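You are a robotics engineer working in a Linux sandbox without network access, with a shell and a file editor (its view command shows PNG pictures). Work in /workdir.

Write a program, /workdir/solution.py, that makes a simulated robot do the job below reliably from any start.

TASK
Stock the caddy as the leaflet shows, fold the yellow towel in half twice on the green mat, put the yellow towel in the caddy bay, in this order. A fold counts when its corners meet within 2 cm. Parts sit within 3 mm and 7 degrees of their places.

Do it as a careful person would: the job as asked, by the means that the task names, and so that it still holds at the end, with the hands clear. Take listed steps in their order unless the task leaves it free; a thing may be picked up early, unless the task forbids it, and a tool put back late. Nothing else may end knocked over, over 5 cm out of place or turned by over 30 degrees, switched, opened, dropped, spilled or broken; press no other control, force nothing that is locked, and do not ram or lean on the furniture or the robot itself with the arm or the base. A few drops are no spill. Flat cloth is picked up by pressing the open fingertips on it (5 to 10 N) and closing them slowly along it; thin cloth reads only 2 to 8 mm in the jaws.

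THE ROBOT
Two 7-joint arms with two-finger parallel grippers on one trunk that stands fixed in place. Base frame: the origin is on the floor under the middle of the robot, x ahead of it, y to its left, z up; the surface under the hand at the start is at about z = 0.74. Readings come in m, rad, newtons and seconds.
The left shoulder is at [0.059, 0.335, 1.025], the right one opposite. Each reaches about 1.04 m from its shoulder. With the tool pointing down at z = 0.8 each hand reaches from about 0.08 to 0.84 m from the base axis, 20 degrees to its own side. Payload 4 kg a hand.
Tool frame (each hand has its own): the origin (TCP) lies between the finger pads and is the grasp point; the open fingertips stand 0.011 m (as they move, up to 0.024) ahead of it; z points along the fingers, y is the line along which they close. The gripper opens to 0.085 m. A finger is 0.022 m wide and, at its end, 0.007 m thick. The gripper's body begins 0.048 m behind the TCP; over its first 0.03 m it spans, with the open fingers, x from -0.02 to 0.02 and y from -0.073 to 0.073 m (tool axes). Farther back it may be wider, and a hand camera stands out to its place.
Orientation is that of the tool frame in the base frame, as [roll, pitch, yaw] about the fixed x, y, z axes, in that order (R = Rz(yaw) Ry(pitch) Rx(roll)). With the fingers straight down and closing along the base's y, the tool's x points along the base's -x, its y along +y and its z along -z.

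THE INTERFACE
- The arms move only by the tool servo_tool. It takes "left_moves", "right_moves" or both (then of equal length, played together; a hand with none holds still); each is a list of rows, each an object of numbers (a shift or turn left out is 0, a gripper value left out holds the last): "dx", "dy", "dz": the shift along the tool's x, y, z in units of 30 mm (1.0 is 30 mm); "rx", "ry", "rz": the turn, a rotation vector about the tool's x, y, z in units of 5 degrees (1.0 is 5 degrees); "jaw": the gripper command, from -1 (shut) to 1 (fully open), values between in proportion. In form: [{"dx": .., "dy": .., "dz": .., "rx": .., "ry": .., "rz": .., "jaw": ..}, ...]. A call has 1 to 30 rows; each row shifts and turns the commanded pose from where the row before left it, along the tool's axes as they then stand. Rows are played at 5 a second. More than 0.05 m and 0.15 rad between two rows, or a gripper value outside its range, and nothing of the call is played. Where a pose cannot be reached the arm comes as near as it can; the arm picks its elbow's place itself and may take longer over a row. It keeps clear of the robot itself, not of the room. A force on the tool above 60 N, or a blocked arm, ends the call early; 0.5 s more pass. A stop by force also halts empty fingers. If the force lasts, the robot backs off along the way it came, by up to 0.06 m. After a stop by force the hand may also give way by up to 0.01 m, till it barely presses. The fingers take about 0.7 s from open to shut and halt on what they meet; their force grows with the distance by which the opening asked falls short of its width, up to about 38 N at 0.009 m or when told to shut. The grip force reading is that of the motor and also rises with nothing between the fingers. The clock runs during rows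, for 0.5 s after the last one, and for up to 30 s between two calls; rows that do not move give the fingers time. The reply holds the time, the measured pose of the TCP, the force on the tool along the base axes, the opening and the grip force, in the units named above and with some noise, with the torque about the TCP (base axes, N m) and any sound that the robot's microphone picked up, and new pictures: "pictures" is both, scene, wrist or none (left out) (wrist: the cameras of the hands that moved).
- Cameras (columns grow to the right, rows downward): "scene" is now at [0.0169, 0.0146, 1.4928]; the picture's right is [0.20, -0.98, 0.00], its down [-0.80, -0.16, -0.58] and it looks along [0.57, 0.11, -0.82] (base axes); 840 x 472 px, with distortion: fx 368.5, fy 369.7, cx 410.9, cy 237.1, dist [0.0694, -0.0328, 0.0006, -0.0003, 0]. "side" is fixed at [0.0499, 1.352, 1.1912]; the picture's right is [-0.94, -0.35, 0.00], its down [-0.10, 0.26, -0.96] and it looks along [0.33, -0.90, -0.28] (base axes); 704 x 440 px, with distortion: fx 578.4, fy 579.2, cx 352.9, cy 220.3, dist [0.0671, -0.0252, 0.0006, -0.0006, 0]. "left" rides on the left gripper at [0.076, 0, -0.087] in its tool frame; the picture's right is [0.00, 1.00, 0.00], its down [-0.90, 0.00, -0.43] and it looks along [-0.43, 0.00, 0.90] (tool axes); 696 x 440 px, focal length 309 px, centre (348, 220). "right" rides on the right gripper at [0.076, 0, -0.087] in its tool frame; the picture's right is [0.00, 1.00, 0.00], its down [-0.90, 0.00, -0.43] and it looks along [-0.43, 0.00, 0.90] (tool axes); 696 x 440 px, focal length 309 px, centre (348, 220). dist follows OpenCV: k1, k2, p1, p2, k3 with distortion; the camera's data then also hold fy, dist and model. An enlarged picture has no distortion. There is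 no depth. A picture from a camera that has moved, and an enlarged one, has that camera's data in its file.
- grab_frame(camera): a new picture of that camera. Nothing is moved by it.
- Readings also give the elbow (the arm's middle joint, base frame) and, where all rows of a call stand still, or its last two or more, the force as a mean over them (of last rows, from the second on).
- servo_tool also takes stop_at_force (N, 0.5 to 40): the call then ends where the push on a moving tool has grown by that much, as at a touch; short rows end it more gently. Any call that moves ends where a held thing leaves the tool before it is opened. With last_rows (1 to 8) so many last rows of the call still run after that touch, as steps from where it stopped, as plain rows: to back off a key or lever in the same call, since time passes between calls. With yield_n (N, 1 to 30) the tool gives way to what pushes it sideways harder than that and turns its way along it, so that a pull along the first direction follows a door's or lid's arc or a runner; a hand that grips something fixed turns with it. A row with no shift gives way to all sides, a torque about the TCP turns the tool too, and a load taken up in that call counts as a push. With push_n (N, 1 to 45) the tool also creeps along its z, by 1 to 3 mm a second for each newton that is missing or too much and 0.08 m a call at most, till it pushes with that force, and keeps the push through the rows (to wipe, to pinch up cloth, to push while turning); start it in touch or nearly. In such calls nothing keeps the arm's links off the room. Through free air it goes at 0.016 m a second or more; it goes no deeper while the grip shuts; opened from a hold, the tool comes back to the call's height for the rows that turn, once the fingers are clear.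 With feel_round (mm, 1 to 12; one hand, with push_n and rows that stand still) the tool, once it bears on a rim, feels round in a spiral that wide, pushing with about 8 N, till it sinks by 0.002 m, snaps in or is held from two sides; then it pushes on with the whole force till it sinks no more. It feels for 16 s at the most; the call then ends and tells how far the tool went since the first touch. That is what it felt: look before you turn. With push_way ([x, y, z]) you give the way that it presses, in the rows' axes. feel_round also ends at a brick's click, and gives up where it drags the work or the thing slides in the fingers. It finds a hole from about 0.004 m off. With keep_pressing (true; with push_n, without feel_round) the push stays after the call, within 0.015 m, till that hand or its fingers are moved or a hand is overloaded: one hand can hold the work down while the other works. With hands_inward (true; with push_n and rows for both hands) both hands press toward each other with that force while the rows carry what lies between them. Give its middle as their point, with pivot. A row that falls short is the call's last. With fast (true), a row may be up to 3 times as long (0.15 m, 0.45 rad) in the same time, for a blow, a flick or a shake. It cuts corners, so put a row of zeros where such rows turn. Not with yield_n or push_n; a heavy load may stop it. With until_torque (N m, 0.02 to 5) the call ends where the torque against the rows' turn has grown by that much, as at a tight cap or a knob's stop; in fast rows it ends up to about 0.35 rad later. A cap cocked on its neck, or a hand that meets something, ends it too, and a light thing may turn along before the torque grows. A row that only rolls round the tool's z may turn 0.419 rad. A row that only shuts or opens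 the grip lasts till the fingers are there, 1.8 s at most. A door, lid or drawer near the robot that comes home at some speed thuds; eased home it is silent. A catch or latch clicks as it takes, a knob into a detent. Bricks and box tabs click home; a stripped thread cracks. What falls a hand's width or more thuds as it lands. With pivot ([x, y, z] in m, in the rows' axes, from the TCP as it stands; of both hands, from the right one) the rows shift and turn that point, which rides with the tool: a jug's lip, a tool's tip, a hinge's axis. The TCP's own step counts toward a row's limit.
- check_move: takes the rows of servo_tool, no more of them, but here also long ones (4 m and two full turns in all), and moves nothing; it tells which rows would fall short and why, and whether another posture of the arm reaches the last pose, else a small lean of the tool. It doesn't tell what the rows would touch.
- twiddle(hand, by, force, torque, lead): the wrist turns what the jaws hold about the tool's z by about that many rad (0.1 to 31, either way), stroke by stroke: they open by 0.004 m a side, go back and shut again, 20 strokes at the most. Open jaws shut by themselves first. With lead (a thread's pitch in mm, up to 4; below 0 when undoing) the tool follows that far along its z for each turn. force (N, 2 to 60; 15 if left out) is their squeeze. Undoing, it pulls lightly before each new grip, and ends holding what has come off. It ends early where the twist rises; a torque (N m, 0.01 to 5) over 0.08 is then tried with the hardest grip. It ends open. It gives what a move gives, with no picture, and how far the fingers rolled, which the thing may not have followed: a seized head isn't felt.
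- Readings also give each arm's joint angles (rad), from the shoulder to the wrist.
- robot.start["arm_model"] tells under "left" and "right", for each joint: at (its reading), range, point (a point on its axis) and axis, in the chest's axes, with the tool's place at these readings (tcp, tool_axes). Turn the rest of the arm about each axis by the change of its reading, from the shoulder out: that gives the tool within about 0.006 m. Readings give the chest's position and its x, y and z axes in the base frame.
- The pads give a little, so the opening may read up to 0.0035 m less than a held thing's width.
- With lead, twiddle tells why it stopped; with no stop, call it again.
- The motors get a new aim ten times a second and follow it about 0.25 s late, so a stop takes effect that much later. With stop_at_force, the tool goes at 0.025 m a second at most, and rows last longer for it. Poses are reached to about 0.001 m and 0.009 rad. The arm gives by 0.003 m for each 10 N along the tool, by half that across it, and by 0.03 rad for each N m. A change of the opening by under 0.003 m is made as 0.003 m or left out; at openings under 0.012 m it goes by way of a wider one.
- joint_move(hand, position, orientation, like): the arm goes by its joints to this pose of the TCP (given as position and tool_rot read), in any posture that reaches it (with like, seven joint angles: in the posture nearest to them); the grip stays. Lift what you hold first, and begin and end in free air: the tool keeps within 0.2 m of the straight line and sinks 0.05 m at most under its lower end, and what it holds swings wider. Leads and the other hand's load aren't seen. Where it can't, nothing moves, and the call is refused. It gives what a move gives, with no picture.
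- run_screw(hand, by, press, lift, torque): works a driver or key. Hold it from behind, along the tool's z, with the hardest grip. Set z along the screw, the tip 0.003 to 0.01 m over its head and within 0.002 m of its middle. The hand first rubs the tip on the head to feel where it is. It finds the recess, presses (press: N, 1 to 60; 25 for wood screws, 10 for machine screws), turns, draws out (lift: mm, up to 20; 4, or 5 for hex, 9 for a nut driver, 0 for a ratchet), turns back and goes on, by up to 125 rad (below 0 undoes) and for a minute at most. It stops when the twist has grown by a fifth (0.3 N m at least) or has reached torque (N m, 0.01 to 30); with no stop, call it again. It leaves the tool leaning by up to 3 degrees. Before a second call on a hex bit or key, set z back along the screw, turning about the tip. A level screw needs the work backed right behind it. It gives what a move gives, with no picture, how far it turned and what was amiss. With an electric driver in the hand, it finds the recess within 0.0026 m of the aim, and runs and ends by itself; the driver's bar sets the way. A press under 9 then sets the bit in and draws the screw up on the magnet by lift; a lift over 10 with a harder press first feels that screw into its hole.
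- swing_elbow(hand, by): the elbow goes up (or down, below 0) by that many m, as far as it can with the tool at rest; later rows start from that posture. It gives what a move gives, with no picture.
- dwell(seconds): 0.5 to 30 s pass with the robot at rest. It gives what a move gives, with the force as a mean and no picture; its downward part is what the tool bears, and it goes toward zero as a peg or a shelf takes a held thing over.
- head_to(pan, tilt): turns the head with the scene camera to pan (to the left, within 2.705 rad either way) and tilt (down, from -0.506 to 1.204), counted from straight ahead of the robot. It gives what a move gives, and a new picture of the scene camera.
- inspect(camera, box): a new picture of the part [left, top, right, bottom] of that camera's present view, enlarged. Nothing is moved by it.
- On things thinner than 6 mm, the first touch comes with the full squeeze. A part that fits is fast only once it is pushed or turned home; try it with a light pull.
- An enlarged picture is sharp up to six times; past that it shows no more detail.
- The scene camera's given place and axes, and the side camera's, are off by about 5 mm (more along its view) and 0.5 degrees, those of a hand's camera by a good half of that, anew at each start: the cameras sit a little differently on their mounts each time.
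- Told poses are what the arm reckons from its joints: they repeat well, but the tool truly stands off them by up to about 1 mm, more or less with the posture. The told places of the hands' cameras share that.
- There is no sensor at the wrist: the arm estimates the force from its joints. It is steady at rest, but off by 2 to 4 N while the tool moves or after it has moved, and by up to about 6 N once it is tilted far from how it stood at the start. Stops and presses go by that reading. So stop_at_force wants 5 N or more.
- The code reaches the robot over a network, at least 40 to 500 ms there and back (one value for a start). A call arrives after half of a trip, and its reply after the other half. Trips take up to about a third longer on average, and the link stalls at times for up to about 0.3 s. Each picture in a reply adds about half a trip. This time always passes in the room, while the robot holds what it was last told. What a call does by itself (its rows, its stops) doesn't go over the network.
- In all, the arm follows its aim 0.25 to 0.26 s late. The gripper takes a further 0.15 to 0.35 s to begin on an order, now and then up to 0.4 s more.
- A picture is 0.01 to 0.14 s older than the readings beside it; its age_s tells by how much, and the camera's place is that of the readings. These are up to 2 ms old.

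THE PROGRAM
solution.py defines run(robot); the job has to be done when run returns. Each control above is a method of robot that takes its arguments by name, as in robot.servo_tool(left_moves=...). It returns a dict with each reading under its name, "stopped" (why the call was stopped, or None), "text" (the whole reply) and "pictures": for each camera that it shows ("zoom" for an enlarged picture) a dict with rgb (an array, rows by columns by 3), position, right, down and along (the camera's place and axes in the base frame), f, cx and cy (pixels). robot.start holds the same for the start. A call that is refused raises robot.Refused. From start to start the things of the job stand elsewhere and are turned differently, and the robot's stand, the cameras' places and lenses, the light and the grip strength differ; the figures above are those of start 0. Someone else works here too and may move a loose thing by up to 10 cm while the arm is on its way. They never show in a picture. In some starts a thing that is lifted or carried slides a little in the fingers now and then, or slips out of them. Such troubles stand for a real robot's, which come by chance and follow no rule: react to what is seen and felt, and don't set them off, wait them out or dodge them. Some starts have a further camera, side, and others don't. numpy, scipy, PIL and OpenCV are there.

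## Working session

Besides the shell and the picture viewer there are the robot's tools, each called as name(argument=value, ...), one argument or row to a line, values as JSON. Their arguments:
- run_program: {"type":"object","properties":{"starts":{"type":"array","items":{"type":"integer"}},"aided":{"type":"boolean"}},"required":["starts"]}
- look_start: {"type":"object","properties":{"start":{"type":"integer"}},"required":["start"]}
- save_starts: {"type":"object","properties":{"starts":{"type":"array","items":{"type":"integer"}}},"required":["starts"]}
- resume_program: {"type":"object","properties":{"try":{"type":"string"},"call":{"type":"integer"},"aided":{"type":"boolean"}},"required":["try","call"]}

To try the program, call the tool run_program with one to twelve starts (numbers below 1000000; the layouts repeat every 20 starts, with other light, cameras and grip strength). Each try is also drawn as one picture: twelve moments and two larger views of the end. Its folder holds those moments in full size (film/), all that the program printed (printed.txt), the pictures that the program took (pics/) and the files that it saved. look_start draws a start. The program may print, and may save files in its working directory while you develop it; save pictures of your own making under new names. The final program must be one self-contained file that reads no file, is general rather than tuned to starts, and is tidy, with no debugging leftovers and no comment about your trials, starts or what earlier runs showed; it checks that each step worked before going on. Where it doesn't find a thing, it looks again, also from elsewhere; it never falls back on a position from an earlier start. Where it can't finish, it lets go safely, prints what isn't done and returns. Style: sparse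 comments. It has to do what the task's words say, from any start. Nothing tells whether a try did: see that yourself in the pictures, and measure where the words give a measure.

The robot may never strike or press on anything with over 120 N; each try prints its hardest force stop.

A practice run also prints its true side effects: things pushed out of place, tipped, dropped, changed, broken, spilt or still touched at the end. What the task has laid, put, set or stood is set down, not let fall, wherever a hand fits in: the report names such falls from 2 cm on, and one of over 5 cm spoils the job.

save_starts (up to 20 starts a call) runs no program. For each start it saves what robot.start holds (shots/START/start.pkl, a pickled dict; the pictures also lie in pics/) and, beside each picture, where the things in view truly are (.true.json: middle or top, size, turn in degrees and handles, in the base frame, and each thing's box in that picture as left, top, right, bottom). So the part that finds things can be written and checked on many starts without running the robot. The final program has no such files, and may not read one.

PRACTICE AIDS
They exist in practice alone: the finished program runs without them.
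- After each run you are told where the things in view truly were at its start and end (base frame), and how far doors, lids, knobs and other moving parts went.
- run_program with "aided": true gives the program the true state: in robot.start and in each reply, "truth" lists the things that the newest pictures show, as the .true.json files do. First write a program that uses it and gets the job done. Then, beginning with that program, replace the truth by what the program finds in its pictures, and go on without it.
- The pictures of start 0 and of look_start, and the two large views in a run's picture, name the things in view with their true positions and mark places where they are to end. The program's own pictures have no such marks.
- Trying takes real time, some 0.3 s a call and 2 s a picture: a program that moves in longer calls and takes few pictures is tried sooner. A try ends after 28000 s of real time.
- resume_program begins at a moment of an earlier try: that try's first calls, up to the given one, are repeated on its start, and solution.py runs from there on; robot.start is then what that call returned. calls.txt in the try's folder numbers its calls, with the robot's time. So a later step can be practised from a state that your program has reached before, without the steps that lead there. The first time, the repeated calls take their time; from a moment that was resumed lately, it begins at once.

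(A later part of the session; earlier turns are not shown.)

```bash
cd /workdir && grep -E "^V|HALF|TRIAL|RESULT|rest|pinched|hanging|gaps|LOST" runs/081_start*/log.txt | cut -c1-220 | head -250
```

```text
runs/081_start0/log.txt:V {'strip': 0, 'w': 0.032, 'short': 0.014, 'sweep': 0.03, 'slant': 0, 'dip': 0.0034}
runs/081_start0/log.txt:   pinched [0.0029]
runs/081_start0/log.txt:   pinched [0.0035, 0.0017]
runs/081_start0/log.txt:   pinched [0.0029, 0.0]
runs/081_start0/log.txt:   pinched [0.0032, 0.0017]
runs/081_start0/log.txt:   pinched [0.0023, 0.0023]
runs/081_start0/log.txt:   pinched [0.0032]
runs/081_start0/log.txt:   pinched [0.0023, 0.0023]
runs/081_start1/log.txt:V {'strip': 0, 'w': 0.032, 'short': 0.02, 'sweep': 0.03, 'slant': 1, 'dip': 0.0034}
runs/081_start1/log.txt:   pinched [0.0092]
runs/081_start1/log.txt:   pinched [0.0044, 0.0028]
runs/081_start1/log.txt:   pinched [0.0024, 0.0024]
runs/081_start1/log.txt:   pinched [0.0024, 0.0028]
runs/081_start1/log.txt:   pinched line [0.0024, 0.0036]
runs/081_start1/log.txt:   gaps fold1 [((3, 0), [-2, 23, 4]), ((2, 1), [20, 25, 5])]
runs/081_start1/log.txt:   gaps now [((2, 1), [25, 20, 5]), ((3, 0), [23, -2, 4])]
runs/081_start1/log.txt:HALF at 219.2
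runs/081_start1/log.txt:TRIAL S 0.0034 0.0
runs/081_start1/log.txt:   rest [(2.8, 2.8, 6.6)]
runs/081_start1/log.txt:   pinched [0.002]
runs/081_start1/log.txt:RESULT S 0.0034 w 0.002 stagger 0 z [10, 13]
runs/081_start1/log.txt:TRIAL S 0.005 0.0
runs/081_start1/log.txt:   rest [(4.1, 4.4, 5.1)]
runs/081_start1/log.txt:   pinched [0.0016]
runs/081_start1/log.txt:RESULT S 0.005 w 0.0016 stagger 1 z [13, 18]
runs/081_start1/log.txt:   gaps now [((2, 1), [25, 21, 5]), ((3, 0), [19, -1, 11])]
runs/081_start1/log.txt:LOST2
runs/081_start10/log.txt:V {'strip': 0, 'w': 0.032, 'short': 0.014, 'sweep': 0.03, 'slant': 0, 'dip': 0.0042}
runs/081_start10/log.txt:   pinched [0.0032]
runs/081_start10/log.txt:   pinched [0.0115, 0.0023]
runs/081_start10/log.txt:   pinched [0.0023, 0.0072]
runs/081_start10/log.txt:   pinched line [0.0023, 0.0023]
runs/081_start10/log.txt:   gaps fold1 [((0, 3), [-9, -11, 18]), ((1, 2), [1, -4, 6])]
runs/081_start10/log.txt:   gaps now [((0, 3), [-11, -9, 18]), ((1, 2), [-4, 1, 6])]
runs/081_start10/log.txt:HALF at 162.2
runs/081_start10/log.txt:TRIAL S 0.0042 0.0
runs/081_start10/log.txt:   rest [(4.3, 3.9, 5.7)]
runs/081_start10/log.txt:   pinched [0.002]
runs/081_start10/log.txt:RESULT S 0.0042 w 0.002 stagger -9 z [1, 19]
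runs/081_start10/log.txt:TRIAL S 0.0026 0.0
runs/081_start10/log.txt:   rest [(3.2, 2.8, 5.4)]
runs/081_start10/log.txt:   pinched [0.0029]
runs/081_start10/log.txt:RESULT S 0.0026 w 0.0029 stagger -9 z [1, 14]
runs/081_start10/log.txt:TRIAL D 0.005 0.0
runs/081_start10/log.txt:   rest [(5.0, 4.8, 6.1)]
runs/081_start10/log.txt:   pinched [0.0]
runs/081_start10/log.txt:RESULT D 0.005 empty
runs/081_start10/log.txt:TRIAL E 0.0026 0.0
runs/081_start10/log.txt:   rest [(2.9, 2.8, 6.7)]
runs/081_start10/log.txt:   pinched [0.0004]
runs/081_start10/log.txt:RESULT E 0.0026 w 0.0004 stagger -77 z [14, 12]
runs/081_start10/log.txt:TRIAL D 0.0034 0.0
runs/081_start10/log.txt:   rest [(3.5, 3.4, 5.9)]
runs/081_start10/log.txt:   pinched [0.0]
runs/081_start10/log.txt:RESULT D 0.0034 empty
runs/081_start10/log.txt:   gaps now [((0, 3), [-76, 25, 8]), ((1, 2), [40, 61, 5])]
runs/081_start10/log.txt:   rest [(4.3, 4.0, 4.6), (3.5, 3.2, 5.7)]
runs/081_start10/log.txt:   pinched [0.0029, 0.0023]
runs/081_start10/log.txt:   hanging [[571, 407, 1], [549, 111, 1], [621, 168, 21], [596, 331, 9]]
runs/081_start10/log.txt:   gaps laid [((0, 1), [-113, -159, 0]), ((2, 3), [-74, 25, 2])]
runs/081_start10/log.txt:   gaps fold2 [((0, 3), [-75, 25, 6]), ((1, 2), [140, 161, 10])]
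runs/081_start10/log.txt:   gaps now [((0, 3), [-75, 25, 6]), ((1, 2), [140, 161, 10])]
runs/081_start11/log.txt:V {'strip': 0, 'w': 0.032, 'short': 0.02, 'sweep': 0.03, 'slant': 1, 'dip': 0.0042}
runs/081_start11/log.txt:   pinched [0.0041]
runs/081_start11/log.txt:   pinched [0.0035, 0.0023]
runs/081_start11/log.txt:   pinched [0.0072, 0.0023]
runs/081_start11/log.txt:   pinched [0.0035, 0.0023]
runs/081_start11/log.txt:   pinched [0.0032, 0.0099]
runs/081_start11/log.txt:   pinched [0.0029, 0.0116]
runs/081_start11/log.txt:   pinched [0.0029, 0.0023]
runs/081_start2/log.txt:V {'strip': 0, 'w': 0.032, 'short': 0.014, 'sweep': 0.03, 'slant': 0, 'dip': 0.0042}
runs/081_start2/log.txt:   pinched [0.0029]
runs/081_start2/log.txt:   pinched [0.0029, 0.0019]
runs/081_start2/log.txt:   pinched [0.0019, 0.0024]
runs/081_start2/log.txt:   pinched line [0.0029, 0.0024]
runs/081_start2/log.txt:   gaps fold1 [((0, 3), [2, -4, 1]), ((1, 2), [-3, -3, 11])]
runs/081_start2/log.txt:   gaps now [((0, 3), [-4, 2, 1]), ((1, 2), [-3, -3, 11])]
runs/081_start2/log.txt:HALF at 169.2
runs/081_start2/log.txt:TRIAL S 0.0042 0.0
runs/081_start2/log.txt:   rest [(3.2, 3.4, 4.4)]
runs/081_start2/log.txt:   pinched [0.0016]
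runs/081_start2/log.txt:RESULT S 0.0042 w 0.0016 stagger 2 z [2, 3]
runs/081_start2/log.txt:TRIAL S 0.0026 0.0
runs/081_start2/log.txt:   rest [(2.1, 2.3, 5.6)]
runs/081_start2/log.txt:   pinched [0.0035]
runs/081_start2/log.txt:RESULT S 0.0026 w 0.0035 stagger 2 z [10, 12]
runs/081_start2/log.txt:   gaps now [((3, 0), [58, -60, 5]), ((1, 2), [92, 95, 8])]
runs/081_start2/log.txt:LOST2
runs/081_start3/log.txt:V {'strip': 0, 'w': 0.032, 'short': 0.02, 'sweep': 0.03, 'slant': 1, 'dip': 0.0042}
runs/081_start3/log.txt:   pinched [0.0036]
runs/081_start3/log.txt:   pinched [0.0029, 0.0024]
runs/081_start3/log.txt:   pinched [0.0032]
runs/081_start3/log.txt:   pinched [0.0029, 0.0024]
runs/081_start3/log.txt:   pinched [0.0036]
runs/081_start3/log.txt:   pinched [0.0029]
runs/081_start3/log.txt:   pinched [0.0029, 0.0024]
runs/081_start4/log.txt:V {'strip': 0, 'w': 0.032, 'short': 0.014, 'sweep': 0.03, 'slant': 0, 'dip': 0.0034}
runs/081_start4/log.txt:   pinched [0.0061]
runs/081_start4/log.txt:   pinched [0.0044, 0.0024]
runs/081_start4/log.txt:   pinched [0.0, 0.0024]
runs/081_start4/log.txt:   pinched [0.0024, 0.0024]
runs/081_start4/log.txt:   pinched line [0.0027, 0.002]
runs/081_start4/log.txt:   gaps fold1 [((1, 2), [3, 3, 3]), ((0, 3), [-16, 19, 14])]
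runs/081_start4/log.txt:   gaps now [((1, 2), [3, 3, 3]), ((0, 3), [19, -16, 14])]
runs/081_start4/log.txt:HALF at 198.4
runs/081_start4/log.txt:TRIAL S 0.0026 0.0
runs/081_start4/log.txt:   rest [(3.0, 1.8, 6.9)]
runs/081_start4/log.txt:   pinched [0.0024]
runs/081_start4/log.txt:RESULT S 0.0026 w 0.0024 stagger 3 z [10, 13]
runs/081_start4/log.txt:TRIAL S 0.0042 0.0
runs/081_start4/log.txt:   rest [(3.4, 3.2, 6.5)]
runs/081_start4/log.txt:   pinched [0.0027]
runs/081_start4/log.txt:RESULT S 0.0042 w 0.0027 stagger 3 z [30, 36]
runs/081_start4/log.txt:   gaps now [((1, 2), [9, 20, 0]), ((0, 3), [16, -6, 14])]
runs/081_start4/log.txt:   rest [(3.0, 2.5, 4.2), (2.3, 2.2, 5.3)]
runs/081_start4/log.txt:   pinched [0.0017, 0.0024]
runs/081_start4/log.txt:   hanging [[564, 124, 1], [570, 394, 1], [591, 402, 1], [574, 135, 30]]
runs/081_start4/log.txt:   gaps laid [((2, 3), [-11, -6, 18]), ((1, 0), [-116, -99, 17])]
runs/081_start4/log.txt:   gaps fold2 [((2, 3), [17, -4, 0]), ((1, 0), [-77, -109, 14])]
runs/081_start4/log.txt:   gaps now [((2, 3), [17, -4, 0]), ((1, 0), [-77, -109, 14])]
runs/081_start5/log.txt:V {'strip': 0, 'w': 0.032, 'short': 0.02, 'sweep': 0.03, 'slant': 1, 'dip': 0.0034}
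runs/081_start5/log.txt:   pinched [0.0043]
runs/081_start5/log.txt:   pinched [0.0029, 0.0029]
runs/081_start5/log.txt:   pinched [0.0017, 0.0]
runs/081_start5/log.txt:   pinched [0.002, 0.0]
runs/081_start5/log.txt:   pinched [0.002, 0.0029]
runs/081_start5/log.txt:   pinched line [0.0029, 0.0023]
runs/081_start5/log.txt:   gaps fold1 [((0, 1), [-17, -1, 15]), ((3, 2), [0, 0, 13])]
runs/081_start5/log.txt:   gaps now [((0, 1), [-1, -17, 15]), ((3, 2), [0, 0, 13])]
runs/081_start5/log.txt:HALF at 221.9
runs/081_start5/log.txt:TRIAL S 0.0034 0.0
runs/081_start5/log.txt:   rest [(2.9, 3.0, 5.3)]
runs/081_start5/log.txt:   pinched [0.0017]
runs/081_start5/log.txt:RESULT S 0.0034 w 0.0017 stagger -17 z [1, 15]
runs/081_start5/log.txt:TRIAL S 0.005 0.0
runs/081_start5/log.txt:   rest [(4.2, 4.5, 4.7)]
runs/081_start5/log.txt:   pinched [0.0017]
runs/081_start5/log.txt:RESULT S 0.005 w 0.0017 stagger -17 z [1, 17]
runs/081_start5/log.txt:   gaps now [((0, 1), [0, -11, 14]), ((3, 2), [-2, 3, 10])]
runs/081_start5/log.txt:   rest [(3.0, 2.7, 5.2), (2.7, 2.2, 7.6)]
runs/081_start5/log.txt:   pinched [0.0017, 0.002]
runs/081_start5/log.txt:   hanging [[556, 262, 2], [546, 261, 15], [526, -49, 29], [535, -59, 1]]
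runs/081_start5/log.txt:   gaps laid [((0, 1), [0, -3, 3]), ((3, 2), [98, 96, 9])]
runs/081_start5/log.txt:   gaps fold2 [((0, 1), [4, -2, 3]), ((3, 2), [152, 97, 11])]
runs/081_start5/log.txt:   gaps now [((0, 1), [4, -2, 3]), ((3, 2), [152, 97, 11])]
runs/081_start6/log.txt:V {'strip': 0, 'w': 0.032, 'short': 0.014, 'sweep': 0.03, 'slant': 0, 'dip': 0.0042}
runs/081_start6/log.txt:   pinched [0.0036]
runs/081_start6/log.txt:   pinched [0.0024, 0.0024]
runs/081_start6/log.txt:   pinched [0.0024, 0.0004]
runs/081_start6/log.txt:   pinched [0.0, 0.0024]
runs/081_start6/log.txt:   pinched [0.0032]
runs/081_start6/log.txt:   pinched [0.0024, 0.0]
runs/081_start6/log.txt:   pinched [0.0032, 0.0032]
runs/081_start6/log.txt:LOST False [0.0032, 0.0] [([305, 450, 1136], [0, -56, 0], array([ 0.5,  2.5, -2.3]), (-1.5485554839484041, array([0., 0.])), (-1.546595042572475, array([0.00151959, 0.00303766]))), ([304, 122, 113
runs/081_start6/log.txt:   pinched [0.0028, 0.0024]
runs/081_start7/log.txt:V {'strip': 0, 'w': 0.032, 'short': 0.02, 'sweep': 0.03, 'slant': 1, 'dip': 0.0042}
runs/081_start7/log.txt:   pinched [0.0023]
runs/081_start7/log.txt:   pinched [0.0021, 0.0021]
runs/081_start7/log.txt:   pinched line [0.0028, 0.0023]
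runs/081_start7/log.txt:   gaps fold1 [((0, 3), [-12, -6, 2]), ((2, 1), [0, -2, 4])]
runs/081_start7/log.txt:   gaps now [((0, 3), [-6, -12, 2]), ((2, 1), [-2, 0, 4])]
runs/081_start7/log.txt:HALF at 139.8
runs/081_start7/log.txt:TRIAL S 0.005 0.0
runs/081_start7/log.txt:   rest [(4.4, 4.3, 6.0)]
runs/081_start7/log.txt:   pinched [0.0039]
runs/081_start7/log.txt:RESULT S 0.005 w 0.0039 stagger -12 z [5, 8]
runs/081_start7/log.txt:TRIAL S 0.0034 0.0
runs/081_start7/log.txt:   rest [(3.4, 2.8, 5.7)]
runs/081_start7/log.txt:   pinched [0.0023]
runs/081_start7/log.txt:RESULT S 0.0034 w 0.0023 stagger -19 z [1, 9]
runs/081_start7/log.txt:TRIAL E 0.0034 0.0
runs/081_start7/log.txt:   rest [(2.9, 2.8, 5.7)]
runs/081_start7/log.txt:   pinched [0.0016]
runs/081_start7/log.txt:RESULT E 0.0034 w 0.0016 stagger -5 z [23, 10]
runs/081_start7/log.txt:TRIAL D 0.0042 0.0
runs/081_start7/log.txt:   rest [(3.6, 3.5, 5.0)]
runs/081_start7/log.txt:   pinched [0.0016]
runs/081_start7/log.txt:RESULT D 0.0042 w 0.0016 stagger -30 z [26, 9]
runs/081_start7/log.txt:TRIAL E 0.005 0.0
runs/081_start7/log.txt:   rest [(4.7, 4.5, 7.2)]
runs/081_start7/log.txt:   pinched [0.0021]
runs/081_start7/log.txt:RESULT E 0.005 w 0.0021 stagger 10 z [5, 41]
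runs/081_start7/log.txt:   gaps now [((2, 1), [5, 32, 1]), ((3, 0), [17, 13, 5])]
runs/081_start7/log.txt:   rest [(3.6, 3.5, 5.9), (3.8, 3.4, 5.6)]
runs/081_start7/log.txt:   pinched [0.0, 0.0021]
runs/081_start7/log.txt:LOST2
runs/081_start8/log.txt:V {'strip': 0, 'w': 0.032, 'short': 0.014, 'sweep': 0.03, 'slant': 0, 'dip': 0.0034}
runs/081_start8/log.txt:   pinched [0.0036]
runs/081_start8/log.txt:   pinched [0.0096]
runs/081_start8/log.txt:   pinched [0.0036, 0.0024]
runs/081_start8/log.txt:   pinched [0.0024]
runs/081_start8/log.txt:   pinched [0.0027, 0.0021]
runs/081_start8/log.txt:   pinched line [0.0024, 0.0024]
runs/081_start8/log.txt:   gaps fold1 [((3, 2), [1, -5, 19]), ((0, 1), [-7, 16, 8])]
runs/081_start8/log.txt:   gaps now [((3, 2), [-5, 1, 19]), ((0, 1), [16, -7, 8])]
runs/081_start8/log.txt:HALF at 251.4
runs/081_start8/log.txt:TRIAL S 0.0026 0.0
runs/081_start8/log.txt:   rest [(2.9, 2.1, 4.3)]
runs/081_start8/log.txt:   pinched [0.0027]
runs/081_start8/log.txt:RESULT S 0.0026 w 0.0027 stagger 1 z [1, 20]
runs/081_start8/log.txt:TRIAL S 0.0042 0.0
runs/081_start8/log.txt:   rest [(4.1, 3.3, 4.8)]
runs/081_start8/log.txt:   pinched [0.0033]
runs/081_start8/log.txt:RESULT S 0.0042 w 0.0033 stagger 11 z [1, 9]
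runs/081_start8/log.txt:TRIAL D 0.0042 0.0
runs/081_start8/log.txt:   rest [(3.7, 3.4, 4.4)]
runs/081_start8/log.txt:   pinched [0.0015]
runs/081_start8/log.txt:RESULT D 0.0042 w 0.0015 stagger 16 z [1, 31]
runs/081_start8/log.txt:TRIAL E 0.005 0.0
runs/081_start8/log.txt:   rest [(4.7, 4.3, 3.0)]
runs/081_start8/log.txt:   pinched [0.0024]
runs/081_start8/log.txt:RESULT E 0.005 w 0.0024 stagger 4 z [1, 24]
runs/081_start8/log.txt:TRIAL D 0.0026 0.0
runs/081_start8/log.txt:   rest [(4.0, 2.3, 4.0)]
runs/081_start8/log.txt:   pinched [0.0021]
runs/081_start8/log.txt:RESULT D 0.0026 w 0.0021 stagger -10 z [24, 1]
runs/081_start8/log.txt:   gaps now [((2, 3), [5, -20, 0]), ((0, 1), [23, 9, 6])]
runs/081_start8/log.txt:   rest [(2.8, 3.0, 6.5), (2.5, 2.4, 7.6)]
runs/081_start8/log.txt:   pinched [0.0015, 0.0021]
runs/081_start8/log.txt:   hanging [[554, 99, 5], [576, 119, 25], [568, 397, 1], [548, 402, 1]]
runs/081_start8/log.txt:   gaps laid [((2, 1), [2, 4, 17]), ((3, 0), [-89, -75, 7])]
runs/081_start8/log.txt:   gaps fold2 max 40 [(3, [0, 0, 1]), (2, [-3, 21, 1]), (1, [20, 27, 9]), (0, [23, -5, 17])]
runs/081_start8/log.txt:   gaps now max 40 [(3, [0, 0, 1]), (2, [-3, 21, 1]), (1, [20, 27, 9]), (0, [23, -5, 17])]
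runs/081_start9/log.txt:V {'strip': 0, 'w': 0.032, 'short': 0.02, 'sweep': 0.03, 'slant': 1, 'dip': 0.0034}
runs/081_start9/log.txt:   pinched [0.0029]
runs/081_start9/log.txt:   pinched [0.0031, 0.0021]
runs/081_start9/log.txt:   pinched [0.0031, 0.0029]
runs/081_start9/log.txt:   pinched [0.0029, 0.0023]
runs/081_start9/log.txt:   pinched line [0.0023, 0.0023]
runs/081_start9/log.txt:   gaps fold1 [((2, 1), [0, -19, 21]), ((3, 0), [-5, -9, 16])]
runs/081_start9/log.txt:   gaps now [((2, 1), [-19, 0, 21]), ((3, 0), [-9, -5, 16])]
runs/081_start9/log.txt:HALF at 208.2
runs/081_start9/log.txt:TRIAL S 0.0034 0.0
runs/081_start9/log.txt:   rest [(2.6, 2.8, 5.9)]
runs/081_start9/log.txt:   pinched [0.0021]
runs/081_start9/log.txt:RESULT S 0.0034 w 0.0021 stagger 0 z [2, 24]
runs/081_start9/log.txt:TRIAL S 0.005 0.0
runs/081_start9/log.txt:   rest [(4.2, 4.1, 6.9)]
runs/081_start9/log.txt:   pinched [0.0021]
runs/081_start9/log.txt:RESULT S 0.005 w 0.0021 stagger -1 z [1, 26]
runs/081_start9/log.txt:TRIAL E 0.0042 0.0
runs/081_start9/log.txt:   rest [(3.6, 3.4, 5.8)]
runs/081_start9/log.txt:   pinched [0.0021]
runs/081_start9/log.txt:RESULT E 0.0042 w 0.0021 stagger -19 z [22, 41]
runs/081_start9/log.txt:TRIAL D 0.005 0.0
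runs/081_start9/log.txt:   rest [(4.6, 4.2, 5.0)]
runs/081_start9/log.txt:   pinched [0.0021]
runs/081_start9/log.txt:RESULT D 0.005 w 0.0021 stagger 20 z [13, 29]
runs/081_start9/log.txt:TRIAL E 0.0026 0.0
runs/081_start9/log.txt:   rest [(2.6, 1.9, 5.3)]
```

```bash
cd /workdir && cat exp/g1.py && wc -l src/*.py
```

```text
V = dict(strip=0, w=0.032, short=0.014, sweep=0.03, slant=0, dip=0.0034)
DIPS = (0.0026, 0.0034, 0.0042, 0.005)


def trial(b, cloth, kind, dip, n, y=0.0):
    a, c, _, _ = facing(cloth.quad(), X)
    along = unit(c - a)
    out = -left_of(along)

    def make(cl):
        if kind == "S":
            xy = (a + c) / 2 + y * along
            return Grip(xy + out * (cl.reach(xy, out, np.outer(np.linspace(-0.008, 0.008, 3), along)) + 0.005), -out, 0.036, 0.1)
        return b.plough(cl, c, along, out, int(kind == "D"))

    ways = make(cloth).ways("left", b.posts(), side_cost=10.0)
    g = min(ways, key=lambda w: w.cost)
    b.hover({"left": g})
    g.xy = make(b.close_look("left", g.xy, 0.09)).xy
    before = np.array(towel(b)["own_corners"])
    log("TRIAL", kind, dip, g.side)
    try:
        b.clamp({"left": g}, 24, dip)
    except Lost:
        log("RESULT", kind, dip, "empty")
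        return
    zoom(b, "left", "tr%d" % n, (198, 160, 498, 350))
    b.note(b.robot.grab_frame(camera="scene"))
    now = np.array(towel(b)["own_corners"])
    near = sorted(np.argsort(np.linalg.norm(before[:, :2] - c, axis=1))[:2], key=lambda i: before[i, 2])
    log("RESULT", kind, dip, "w", b.width("left"), "stagger", mm((before[near[1]] - before[near[0]])[:2] @ -g.closing), "z", mm(now[near, 2] - MAT))
    b.move("left", b.pos("left") - 0.021 * UP, speed=0.08)
    b.let_go({"left": -g.closing}, 0.016, 0.025)


def run(robot):
    k = which(robot)
    V.update(slant=k % 2, dip=DIPS[1 + k // 2 % 2], short=(0.014, 0.02)[k % 2])
    b = Folder(robot)
    view = View(robot.start["pictures"]["scene"])
    b.find_caddy()
    guess = b.caddy
    for h in HANDS:
        b.calibrate(h)
    b.mat = find_mat(view)[0] + (b.caddy - guess)[:2]
    log("cal", [b.mount[h].round(5).tolist() for h in HANDS], b.caddy.round(4).tolist(), b.mat.round(4).tolist())
    log("V", V)
    b.stocked = list(range(8))
    b.dice, b.let_go_at, b.laid, b.ironed = np.random.default_rng(0), [], X, []
    b.folds = b.flips = b.tries = b.unfoldings = b.refusals = 0
    for b.round in range(30):
        cloth = b.survey_towel()
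        progress(b, cloth)
        if b.state["clock"] > 270:
            return
        (short, stray), share = cloth.flaws(), cloth.area / AREA
        try:
            if share > 0.97 and short.max() < 0.016 and stray < 0.018:
                b.first_fold(cloth)
                break
            if not (share > 0.92 and b.smooth(cloth)):
                b.flatten(cloth, False)
        except Lost:
            b.recover()
    b.folds = 1
    b.round += 1
    cloth = b.survey_towel()
    progress(b, cloth)
    log("HALF at", b.state["clock"])
    if k % 3 == 0 or True:
        for n, y in enumerate((-0.05, 0.04)):
            trial(b, cloth, "S", DIPS[(k + 2 * n) % 4], n, y)
    if k >= 6:
        for n in (2, 3, 4):
            trial(b, b.survey_towel(), "DE"[(k + n) % 2], DIPS[(k // 2 + n) % 4], n)
    try:
        b.round += 1
        cloth = b.survey_towel()
        progress(b, cloth)
        b.second_fold(cloth)
        b.round += 1
        b.folds = 2
        cloth = b.survey_towel()
        progress(b, cloth)
        b.check_square(cloth, b.view, 0.1, 1)
        if true_gap(b, 2) < 0.035:
            b.carry(cloth)
            b.lies_in_bay()
    except Lost:
        log("LOST2")
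  263 src/base.py
   99 src/caddy.py
  191 src/cloth.py
  123 src/parts.py
   54 src/see.py
  222 src/shop.py
  679 src/towel.py
 1631 total
```

```bash
cd /workdir && cat src/towel.py | head -360
```

```text
X, Y = np.eye(2)
SHUT_TIP = 0.024
BITE = 0.042
LEANS = sorted((l for l in np.mgrid[-1.12:1.13:0.07, -1.12:1.13:0.07].reshape(2, -1).T if norm(l) < 1.13), key=norm)
SIDE_LEANS = np.array([0, 0.05, -0.05, 0.1, -0.1, 0.15, -0.15, 0.2, -0.2, 0.3, -0.3, 0.45, -0.45, 0.6, -0.6, 0.8, -0.8])


class Lost(Exception):
    """The towel left a hand, or the hands could not follow."""


class Grip:
    """A pinch with one fingertip set down at xy and the other w farther along closing.

    Level fingertips on the cloth take the top layer alone. Tilted, the first one ploughs in from outside an edge and takes every layer.
    """

    def __init__(self, xy, closing, w, tilt=0.0):
        self.xy, self.closing, self.w, self.tilt = xy, closing, w, tilt

    def pose(self):
        R = down(self.yaw, self.tilt * self.closing + self.side * heading(self.yaw))
        across = R[:, 1] * np.sign(R[:2, 1] @ self.closing)
        return at(self.xy, MAT + 0.0065 * self.tilt + 0.011 * abs(np.sin(self.side))) + self.w / 2 * across - tip(self.w) * R[:, 2], R

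    def heeled(self, w, height, dip=0.004):
        """The pose at opening w with the second fingertip at this height, and the first one lower by up to dip."""
        R = down(self.yaw, dip / (w + 0.007) * self.closing + self.side * heading(self.yaw))
        across = R[:, 1] * np.sign(R[:2, 1] @ self.closing)
        return at(self.xy + self.w * self.closing, MAT + height + 0.011 * abs(np.sin(self.side))) - w / 2 * across - tip(w) * R[:, 2], R

    def ways(self, hand, posts, swing=0.0, cost=0.0, side_cost=1.0):
        """Copies for each yaw and side lean in which the hand can pinch so and then turn by swing."""
        found = []
        for yaw in bearing(self.closing) + np.array([1, -1]) * np.pi / 2:
            r = roll(hand, self.xy, yaw)
            if abs(r) > 2.7 or abs(r + swing) > 2.7 - 0.3 * min(abs(swing), 1):
                continue
            for side in SIDE_LEANS:
                way = copy.copy(self)
                way.yaw, way.side, way.cost = yaw, side, cost + side_cost * abs(side) + 0.02 * abs(r) + max(0, abs(r) - 2.4)
                p, R = way.pose()
                if in_reach(hand, p, R, 0.02) and in_reach(hand, p + 0.07 * UP, R, 0.02) and gap_to_posts(hand_balls(p, R, self.w), posts) > 0.005:
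                    way.balls = np.r_[hand_balls(p, R, self.w), arm_balls(hand, p, R)]
                    found.append(way)
        return found


def best_pair(lefts, rights, gap=0.025):
    """The cheapest grips that keep the two arms apart, and their cost."""
    for f, g in sorted(itertools.product(lefts, rights), key=lambda t: t[0].cost + t[1].cost)[:2000]:
        if gap_between(f.balls, g.balls) > gap:
            return {"left": f, "right": g}, f.cost + g.cost
    return None, np.inf


def foot(cloth, grip, tip_xy):
    """Where the first fingertip goes for a grip at this tip of the outline."""
    if grip.tilt:
        return cloth.edge_before(tip_xy + 0.014 * grip.inward, grip.closing) - 0.005 * grip.closing
    return cloth.foothold(tip_xy, grip.closing, grip.w) - grip.w / 2 * grip.closing


def tip_grips(cloth, i, closing, slack, on_top, hand, posts, swing=0.0):
    """Ways to pinch point i of the outline, closing up to slack off this direction."""
    found = []
    for off in np.radians(np.arange(-90, 91, 15)):
        grip = Grip(None, heading(bearing(closing) + off), BITE, 0.0 if on_top else 0.06)
        if abs(off) < slack and grip.closing @ cloth.inward(i) > 0.3:
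            grip.tip, grip.inward = cloth.rim[i], cloth.inward(i)
            grip.xy = foot(cloth, grip, grip.tip)
            found += grip.ways(hand, posts, swing, 0.5 * abs(off), 0.4 if on_top else 1.0)
    return found


def posture(hand, xy, height, yaw, posts, lean=(0.0, 0.0)):
    """The pose with the shut fingertips here, leaning by as little as reach and the things on the table ask."""
    for extra in LEANS + LEANS[:1]:
        R = down(yaw, extra + lean)
        p = at(xy, MAT + height + 0.011 * np.sin(norm(extra))) - SHUT_TIP * R[:, 2]
        if in_reach(hand, p, R) and gap_to_posts(hand_balls(p, R, 0.02)[4:], posts) > 0.012:
            break
    return p, R


class Bar:
    """Both hands with the towel between them, as the ends of a level bar that points from the right hand to the left."""

    def __init__(self, job):
        self.job, self.posts, self.tilt = job, job.posts(), 0.0
        self.measure()
        self.yaws = {h: yaw_lean(job.rot(h))[0] - self.angle for h in HANDS}

    def measure(self):
        left, right = (self.job.fingertips(h)[:2] for h in HANDS)
        self.middle, self.length, self.angle = (left + right) / 2, norm(left - right), bearing(left - right)

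    def poses(self, xy, height, angle, length, tilt):
        for apart, way in itertools.product(np.arange(0, 0.6, 0.05), (unit(heading(angle) + Y), Y)):
            poses = {h: posture(h, xy + s * length / 2 * heading(angle), height, self.yaws[h] + angle, self.posts, tilt * left_of(heading(angle)) - s * apart * way)
                     for h, s in zip(HANDS, (1, -1))}
            self.clear = all(gap_between(*(np.r_[hand_balls(p + z * UP, R, 0.02), arm_balls(h, p + z * UP, R)] for h, (p, R) in poses.items())) > gap
                             for z, gap in ((0, 0.02), (0.05, 0.01)))
            if self.clear:
                break
        return poses

    def go(self, *stops, angle=None, length=None, tilt=None, speed=0.12, strict=True, **options):
        """Through these stops, each a middle and a height over the mat; angle, length and the hands' tilt change on the way to the first."""
        self.measure()
        now = np.r_[self.middle, self.job.fingertips("left")[2] - MAT, self.angle, self.length, self.tilt]
        angle, length, self.tilt = self.angle + (0 if angle is None else wrap(angle - self.angle)), length or self.length, tilt or self.tilt
        steps = []
        for xy, height in stops:
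            goal = np.r_[xy, height, angle, length, self.tilt]
            n = int(max(norm((goal - now)[:3]) / 0.1, norm((goal - now)[3:]) / 0.3)) + 1
            steps += [self.poses(q[:2], *q[2:]) for q in np.linspace(now, goal, n + 1)[1:]]
            now = goal
        self.job.go({h: [s[h] for s in steps] for h in HANDS}, speed, **options)
        self.measure()
        short = not options and max(norm(self.job.pos(h) - steps[-1][h][0]) for h in HANDS) > 0.01
        if strict and (short or not all(map(self.job.holds_cloth, HANDS))):
            log("LOST", short, [self.job.width(h) for h in HANDS], [(mm(self.job.pos(h)), mm(self.job.pos(h) - steps[-1][h][0]), self.job.force(h), yaw_lean(steps[-1][h][1]), yaw_lean(self.job.rot(h))) for h in HANDS], self.job.state["text"][:200])
            raise Lost

    def lay(self, end, way, drop, graze, low, angle, speed=0.08, strict=True, tilt=None, sink=0.022):
        """Draws the cloth, which hangs by drop, down along way until the fingertips are at end; first its tail skims along for graze."""
        for graze in np.linspace(graze, min(graze, 0.09), 5):
            start = end - (drop - sink + graze) * way
            self.poses(start, drop + 0.006, angle, self.length, tilt or 0.0)
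            if self.clear:
                break
        self.go((start, drop + 0.03), angle=angle, tilt=tilt, speed=speed + 0.02, strict=strict)
        self.go((start, drop + 0.006), (start + graze * way, drop - sink), (end - 0.03 * way, low + 0.022), (end, low), speed=speed, strict=strict)


class Spreader(Bench):
    """Gets the towel to lie flat on the mat."""

    def fingertips(self, hand):
        return self.pos(hand) + SHUT_TIP * self.rot(hand)[:, 2]

    def holds_cloth(self, hand):
        return self.jaw[hand] < -0.99 and self.width(hand) > 0.0003

    def aside(self, hand):
        p = np.array([min(self.mat[0], 0.45), self.mat[1] + 0.45 * np.sign(SHOULDER[hand][1]), 1.05])
        return p, down(outward(hand, p) + np.pi)

    def make_room(self, hand):
        other = HANDS[hand == "left"]
        if norm(self.pos(other) - self.aside(other)[0]) > 0.02:
            self.go({other: [self.leaning(other, at(self.pos(other), max(self.pos(other)[2], 0.96))), self.aside(other)]}, speed=0.24)

    def survey_towel(self):
        way = heading(outward("left", self.mat))
        if min(self.pos(h)[2] for h in HANDS) < 0.9:
            self.rise(HANDS)
        self.go({"left": [(at(self.mat - 0.125 * way, 1.16), down(bearing(-way), 0.42 * way), MAX_OPEN)], "right": [(*self.aside("right"), 0.04)]}, speed=0.24)
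        self.view = self.look("left")
        self.green = mat_colour(self.view, self.mat)
        return self.cloth_in(self.view, Plan(self.mat, 0.36, 0.0015, MAT + 0.003))

    def cloth_in(self, view, plan):
        return Cloth(yellow(view, plan, self.mat, mat_colour(view, self.mat, self.green)), plan)

    def close_look(self, hand, xy, half):
        return self.cloth_in(self.look(hand), Plan(xy, half, 0.001, MAT + 0.002))

    def layers(self, hand, view, xy):
        """The outlines of the whole towel and of its top layer near xy, from an enlarged part of this view."""
        size = np.array(view.rgb.shape[1::-1])
        half = np.clip(0.085 * view.K[0, 0] / norm(view.pos - at(xy, MAT)) / size[0], 1 / 12, 0.49) * size
        middle = np.clip(view.project(at(xy, MAT)), half, size - half)
        box = [int(v) for v in np.r_[middle - half, middle + half]]
        zoomed = View(self.note(self.robot.inspect(camera=hand, box=box))["pictures"]["zoom"]).corrected(self.mount[hand])
        whole = self.cloth_in(zoomed, Plan(xy, 0.065, 0.0005, MAT + 0.004))
        top = whole.found and top_layer(zoomed, whole)
        layer_picture(self, zoomed, whole, top)
        if not (top and top.found):
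            raise Lost
        return whole, top

    def hover(self, grips, w=None):
        poses = {h: grip.pose() for h, grip in grips.items()}
        high = {h: at(p[:2] + 0.06 * (len(grips) - 1) * np.sign(SHOULDER[h][1]) * Y, 0.95) for h, (p, R) in poses.items()}
        self.go({h: [(high[h], reaching(h, high[h], *yaw_lean(R)), w or grips[h].w), (p + 0.07 * UP, R)] for h, (p, R) in poses.items()}, speed=0.22)
        if max(norm(self.pos(h) - p - 0.07 * UP) for h, (p, R) in poses.items()) > 0.006:
            log("NOT THERE")
            raise Lost

    def gather(self, grips, shifts=None):
        """Presses the fingertips down and draws the cloth up into a ridge between them, while the hands make these shifts."""
        poses = {h: grip.pose() for h, grip in grips.items()}
        if self.go({h: [(p + 0.03 * UP, R), (p + (0.004 if shifts else 0.007) * UP,)] for h, (p, R) in poses.items()}, speed=0.1)["stopped"]:
            raise Lost
        rows = {}
        for h, grip in grips.items():
            shift = shifts[h] if shifts else bool(grip.tilt) * (grip.w - 0.014) / 2 * grip.closing
            step = dict(zip(("dx", "dy", "dz"), poses[h][1].T @ at(shift, 0) / 5 / 0.03))
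            rows[h] = [{"jaw": self.jaw[h]}] * 4 + [dict(step, jaw=2 * w / MAX_OPEN - 1) for w in np.linspace(grip.w, 0.014, 6)[1:]]
        self.play(rows, push_n=6 if any(grip.tilt for grip in grips.values()) else 7)
        log("   down", [round(1000 * (self.fingertips(h)[2] - MAT), 1) for h in grips], [round(self.force(h)[2], 1) for h in grips], [grips[h].side for h in grips])

    def nip(self, grips):
        self.go({h: [(self.pos(h) + z / 1000 * UP, None, 0.0) for z in (1, 1.5, 2, 2.5, 3, 3.5, 4, 6, 12, 20, 28)] for h in grips})
        self.check_hold(grips)

    def check_hold(self, grips):
        log("   pinched", [self.width(h) for h in grips])
        if not all(map(self.holds_cloth, grips)):
            self.go({h: [(self.pos(h) - 0.02 * UP,)] for h in grips}, speed=0.1)
            self.let_go({h: -grip.closing for h, grip in grips.items()}, 0.02, 0.03)
            raise Lost

    def pinch(self, grips):
        self.gather(grips)
        self.nip(grips)

    def pinch_tips(self, grips, peel=False):
        self.hover(grips)
        for h, grip in grips.items():
            close = self.layers(h, self.look(h), grip.tip + 0.02 * grip.inward)[1] if peel else self.close_look(h, grip.tip, 0.1)
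            found = [xy for xy in (close.farthest(-grip.inward, grip.tip, reach) for reach in (0.02, 0.05)) if xy is not None]
            if not found:
                log("NO TIP")
                self.let_go_at.append(grip.tip)
                raise Lost
            grip.xy = foot(close, grip, found[-1 if peel else 0])
        self.pinch(grips)

    def rise(self, hands):
        self.go({h: [self.leaning(h, at(self.pos(h)[:2] + k * np.sign(SHOULDER[h][1]) * Y, max(self.pos(h)[2], z))) for k, z in ((0.015, 0.88), (0.06, 0.96))] for h in hands})

    def let_go(self, ways, w, sweep):
        """Opens toward each hand's way and strokes on along it, so that the pinched ridge lies down flat."""
        start = {h: self.pos(h) for h in ways}
        self.go({h: [(start[h] + at(way * w * k / 4, 0), None, w * k / 2) for k in (1, 2)] + [(None,)] * 2 for h, way in ways.items()})
        self.go({h: [self.leaning(h, start[h] + at(way * (w / 2 + k * sweep), z)) for k, z in ((1, 0), (1.3, 0.05))] for h, way in ways.items()}, speed=0.06)
        self.let_go_at = [p[:2] for p in start.values()]
        self.rise(ways)

    def shake_out(self, cloth, on_top):
        """Hangs the towel from one outlying point and draws it down across the mat, which leaves a corner at its tail."""
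        tips = sorted(cloth.tips(), key=lambda t: -0.05 * t[1] - norm(cloth.rim[t[0]] - cloth.centre) - self.dice.normal(0, 0.01))
        posts = self.posts()
        for i, _ in tips:
            grips = tip_grips(cloth, i, cloth.inward(i), 1.2, on_top, "left", posts)
            if grips:
                break
        else:
            raise Unfinished("the towel is out of reach")
        grip = min(grips, key=lambda g: g.cost)
        drawing("it%02d" % self.round, self.view, cloth, [grip.tip])
        if grip.tip[1] < self.mat[1] - 0.17:
            self.park("right")
        self.pinch_tips({"left": grip})
        way, start = unit((0.6, 0.8)), self.mat - 0.15
        stops = ((start, 0.46), (start, 0.42), (start + 0.36 * way, 0.07), (start + 0.42 * way, 0.01))
        path = [posture("left", xy, height, bearing(way) + np.pi / 2, posts) for xy, height in stops]
        self.go({"left": [posture("left", self.fingertips("left"), height, grip.yaw, posts) for height in (0.15, 0.36)] + path[:1]})
        self.go({"left": path[1:]}, speed=0.12)
        self.let_go({"left": way}, 0.03, 0.02)

    def pair_grips(self, cloth, i, j, on_top):
        """The best grips at these two points of the outline and the way to lay the towel out from them, with their cost."""
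        best = (np.inf, None, None)
        for ends, way in (((i, j), X), ((j, i), -X)):
            swing = wrap(np.pi / 2 - bearing(cloth.rim[ends[0]] - cloth.rim[ends[1]]))
            if abs(swing) < 2.0:
                closing = left_of(cloth.rim[j] - cloth.rim[i])
                grips, cost = best_pair(*(tip_grips(cloth, k, closing, 1.6, on_top(k), h, self.posts(), swing) for h, k in zip(HANDS, ends)))
                best = min(best, (0.04 * cost + 0.005 * abs(swing) + 0.025 * (way[0] < 0), grips, way), key=lambda b: b[0])
        return best

    def choose_pair(self, cloth):
        """Grips at two points that likely lie on one edge of the towel, the way to lay it, and whether these are its corners."""
        like = dict(cloth.tips())
        pairs = [(i, j) for i in like for j in like if i != j]
        for i in [i for i in like if like[i] > 0.2]:
            after, before = cloth.legs(i)
            pairs += [(i, after), (before, i)]
        options = []
        for i, j in pairs:
            d, stray, q = norm(cloth.rim[i] - cloth.rim[j]), cloth.stray(i, j), [like.get(k, 0.0) for k in (i, j)]
            stale = sum(norm(cloth.rim[k] - xy) < 0.07 for k in (i, j) for xy in self.let_go_at)
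            if d > 0.11 and (j - i) % len(cloth.rim) < len(cloth.rim) / 2:
                score = 0.12 * sum(np.sqrt(q)) + 0.5 * min(d, 0.62 - d) - (2 - 1.5 * np.sqrt(min(q))) * stray - 0.06 * stale
                score -= 3 * max(0, 0.285 - d) * (cloth.area > 0.62 * AREA)
                options.append((score + self.dice.normal(0, 0.002 * min(self.flips, 12)), i, j, cloth.area > 0.7 * AREA and 0.275 < d < 0.335 and stray < 0.015))

        def layered(k):
            return cloth.area < 0.6 * AREA and like.get(k, 0) > 0.2 and min(norm(cloth.rim[e] - cloth.rim[k]) for e in cloth.legs(k)) > 0.12

        best = (0.09, None, None, False)
        for score, i, j, clean in sorted(options)[::-1]:
            if score > best[0]:
                cost, grips, way = self.pair_grips(cloth, i, j, layered)
                best = max(best, (score - cost, grips, way, clean), key=lambda b: b[0])
        log("   best %.3f" % best[0], best[2:])
        return best[1:]

    def lay_out(self, bar, way=X, length=None, drop=0.305):
        """Lays whatever hangs from the hands down along way."""
        x = self.mat[0]
        start, end = (max(x - 0.25, 0.28), min(x + 0.14, 0.77)) if way[0] > 0 else (min(x + 0.21, 0.83), x - 0.135)
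        self.laid, self.ironed = way, []
        bar.go((bar.middle, 0.36), length=length, strict=False)
        bar.lay(np.array([end, self.mat[1] - 0.01]), way, drop, abs(end - start) - drop + 0.02, 0.006, np.pi / 2, 0.11, False)
        self.let_go({h: way for h in HANDS}, 0.016, 0.03)

    def spread(self, cloth, grips, way, taut, peel):
        self.pinch_tips(grips, peel)
        bar = Bar(self)
        extent = np.abs((cloth.rim - grips["left"].tip) @ left_of(unit(grips["left"].tip - grips["right"].tip))).max()
        bar.go((bar.middle, 0.16), (bar.middle, 0.36), length=bar.length - 0.004, speed=0.15)
        if not taut:
            bar.go((np.array([max(self.mat[0] - 0.19, 0.3), self.mat[1]]), 0.37), angle=np.pi / 2, speed=0.15)
            bar.go((bar.middle, 0.37), length=0.44, stop_at_force=5)
            log("   taut", mm(bar.length))
        self.lay_out(bar, way, bar.length - 0.006 * (not taut), np.clip(extent - 0.02, 0.278, 0.305) if cloth.area > 0.85 * AREA else 0.305)

    def iron(self, hand, grip):
        """One fingertip holds the cloth while the other strokes outward over the rim, which turns over whatever is folded in there."""
        pose = lambda w, height: grip.heeled(w, height, -0.0006)
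        self.make_room(hand)
        if not self.fly(hand, *pose(0.012, 0.05), 0.012):
            raise Lost
        self.move(hand, *pose(0.012, 0.004), speed=0.08)
        self.go({hand: [(*pose(w, 0.004), w) for w in np.r_[[0.012] * 3, np.linspace(0.012, grip.w, 9)]] + [(None,)] * 2}, push_n=6)
        log("   ironed", hand, round(1000 * (self.pos(hand)[2] - tip(grip.w) - MAT), 1), round(self.force(hand)[2], 1), grip.side)
        above = self.pos(hand) + 0.05 * UP
        if self.move(hand, above, speed=0.1)["stopped"]:
            self.move(hand, above, speed=0.1)

    def smooth(self, cloth):
        """Irons out the corners where the outline stays short of them; False if there is nothing left to try."""
        posts, done = self.posts(), []
        for lack, xy, out in cloth.lacks(self.laid):
            xy = cloth.lane(xy, out) if (0.009 if (xy - cloth.centre) @ self.laid > 0 else 0.016) < lack < 0.045 else None
            tried = [before for p, before in self.ironed if xy is not None and norm(p - xy) < 0.06]
            if xy is None or tried and lack > tried[-1] - 0.004 or len(tried) > 1:
                continue
            ways = [(way.cost + 0.1 * (h == "right"), h, way) for h in HANDS for way in Grip(xy + 0.026 * out, -out, 0.082).ways(h, posts) if abs(way.side) < 0.5]
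            log("   lane", mm(lack), mm(xy - cloth.centre), out.round(1), len(ways), len(tried))
            if ways and (xy + 0.026 * out)[0] > self.mat[0] - MAT_HALF[0]:
                _, hand, way = min(ways, key=lambda w: w[0])
                self.iron(hand, way)
                done.append((xy, lack))
        self.ironed += done
        return bool(done)

    def flatten(self, cloth, folded):
        """One step toward a flat towel; a folded one is opened by the top layer at its open edge, which lies far."""
        self.flips += 1
        if folded:
            ends = (np.argmax(cloth.rim @ way) for way in (((1, -1), (1, 1)) if folded == 1 else ((1, 1), (-1, 1))))
            (_, grips, way), taut = self.pair_grips(cloth, *ends, lambda k: True), False
```

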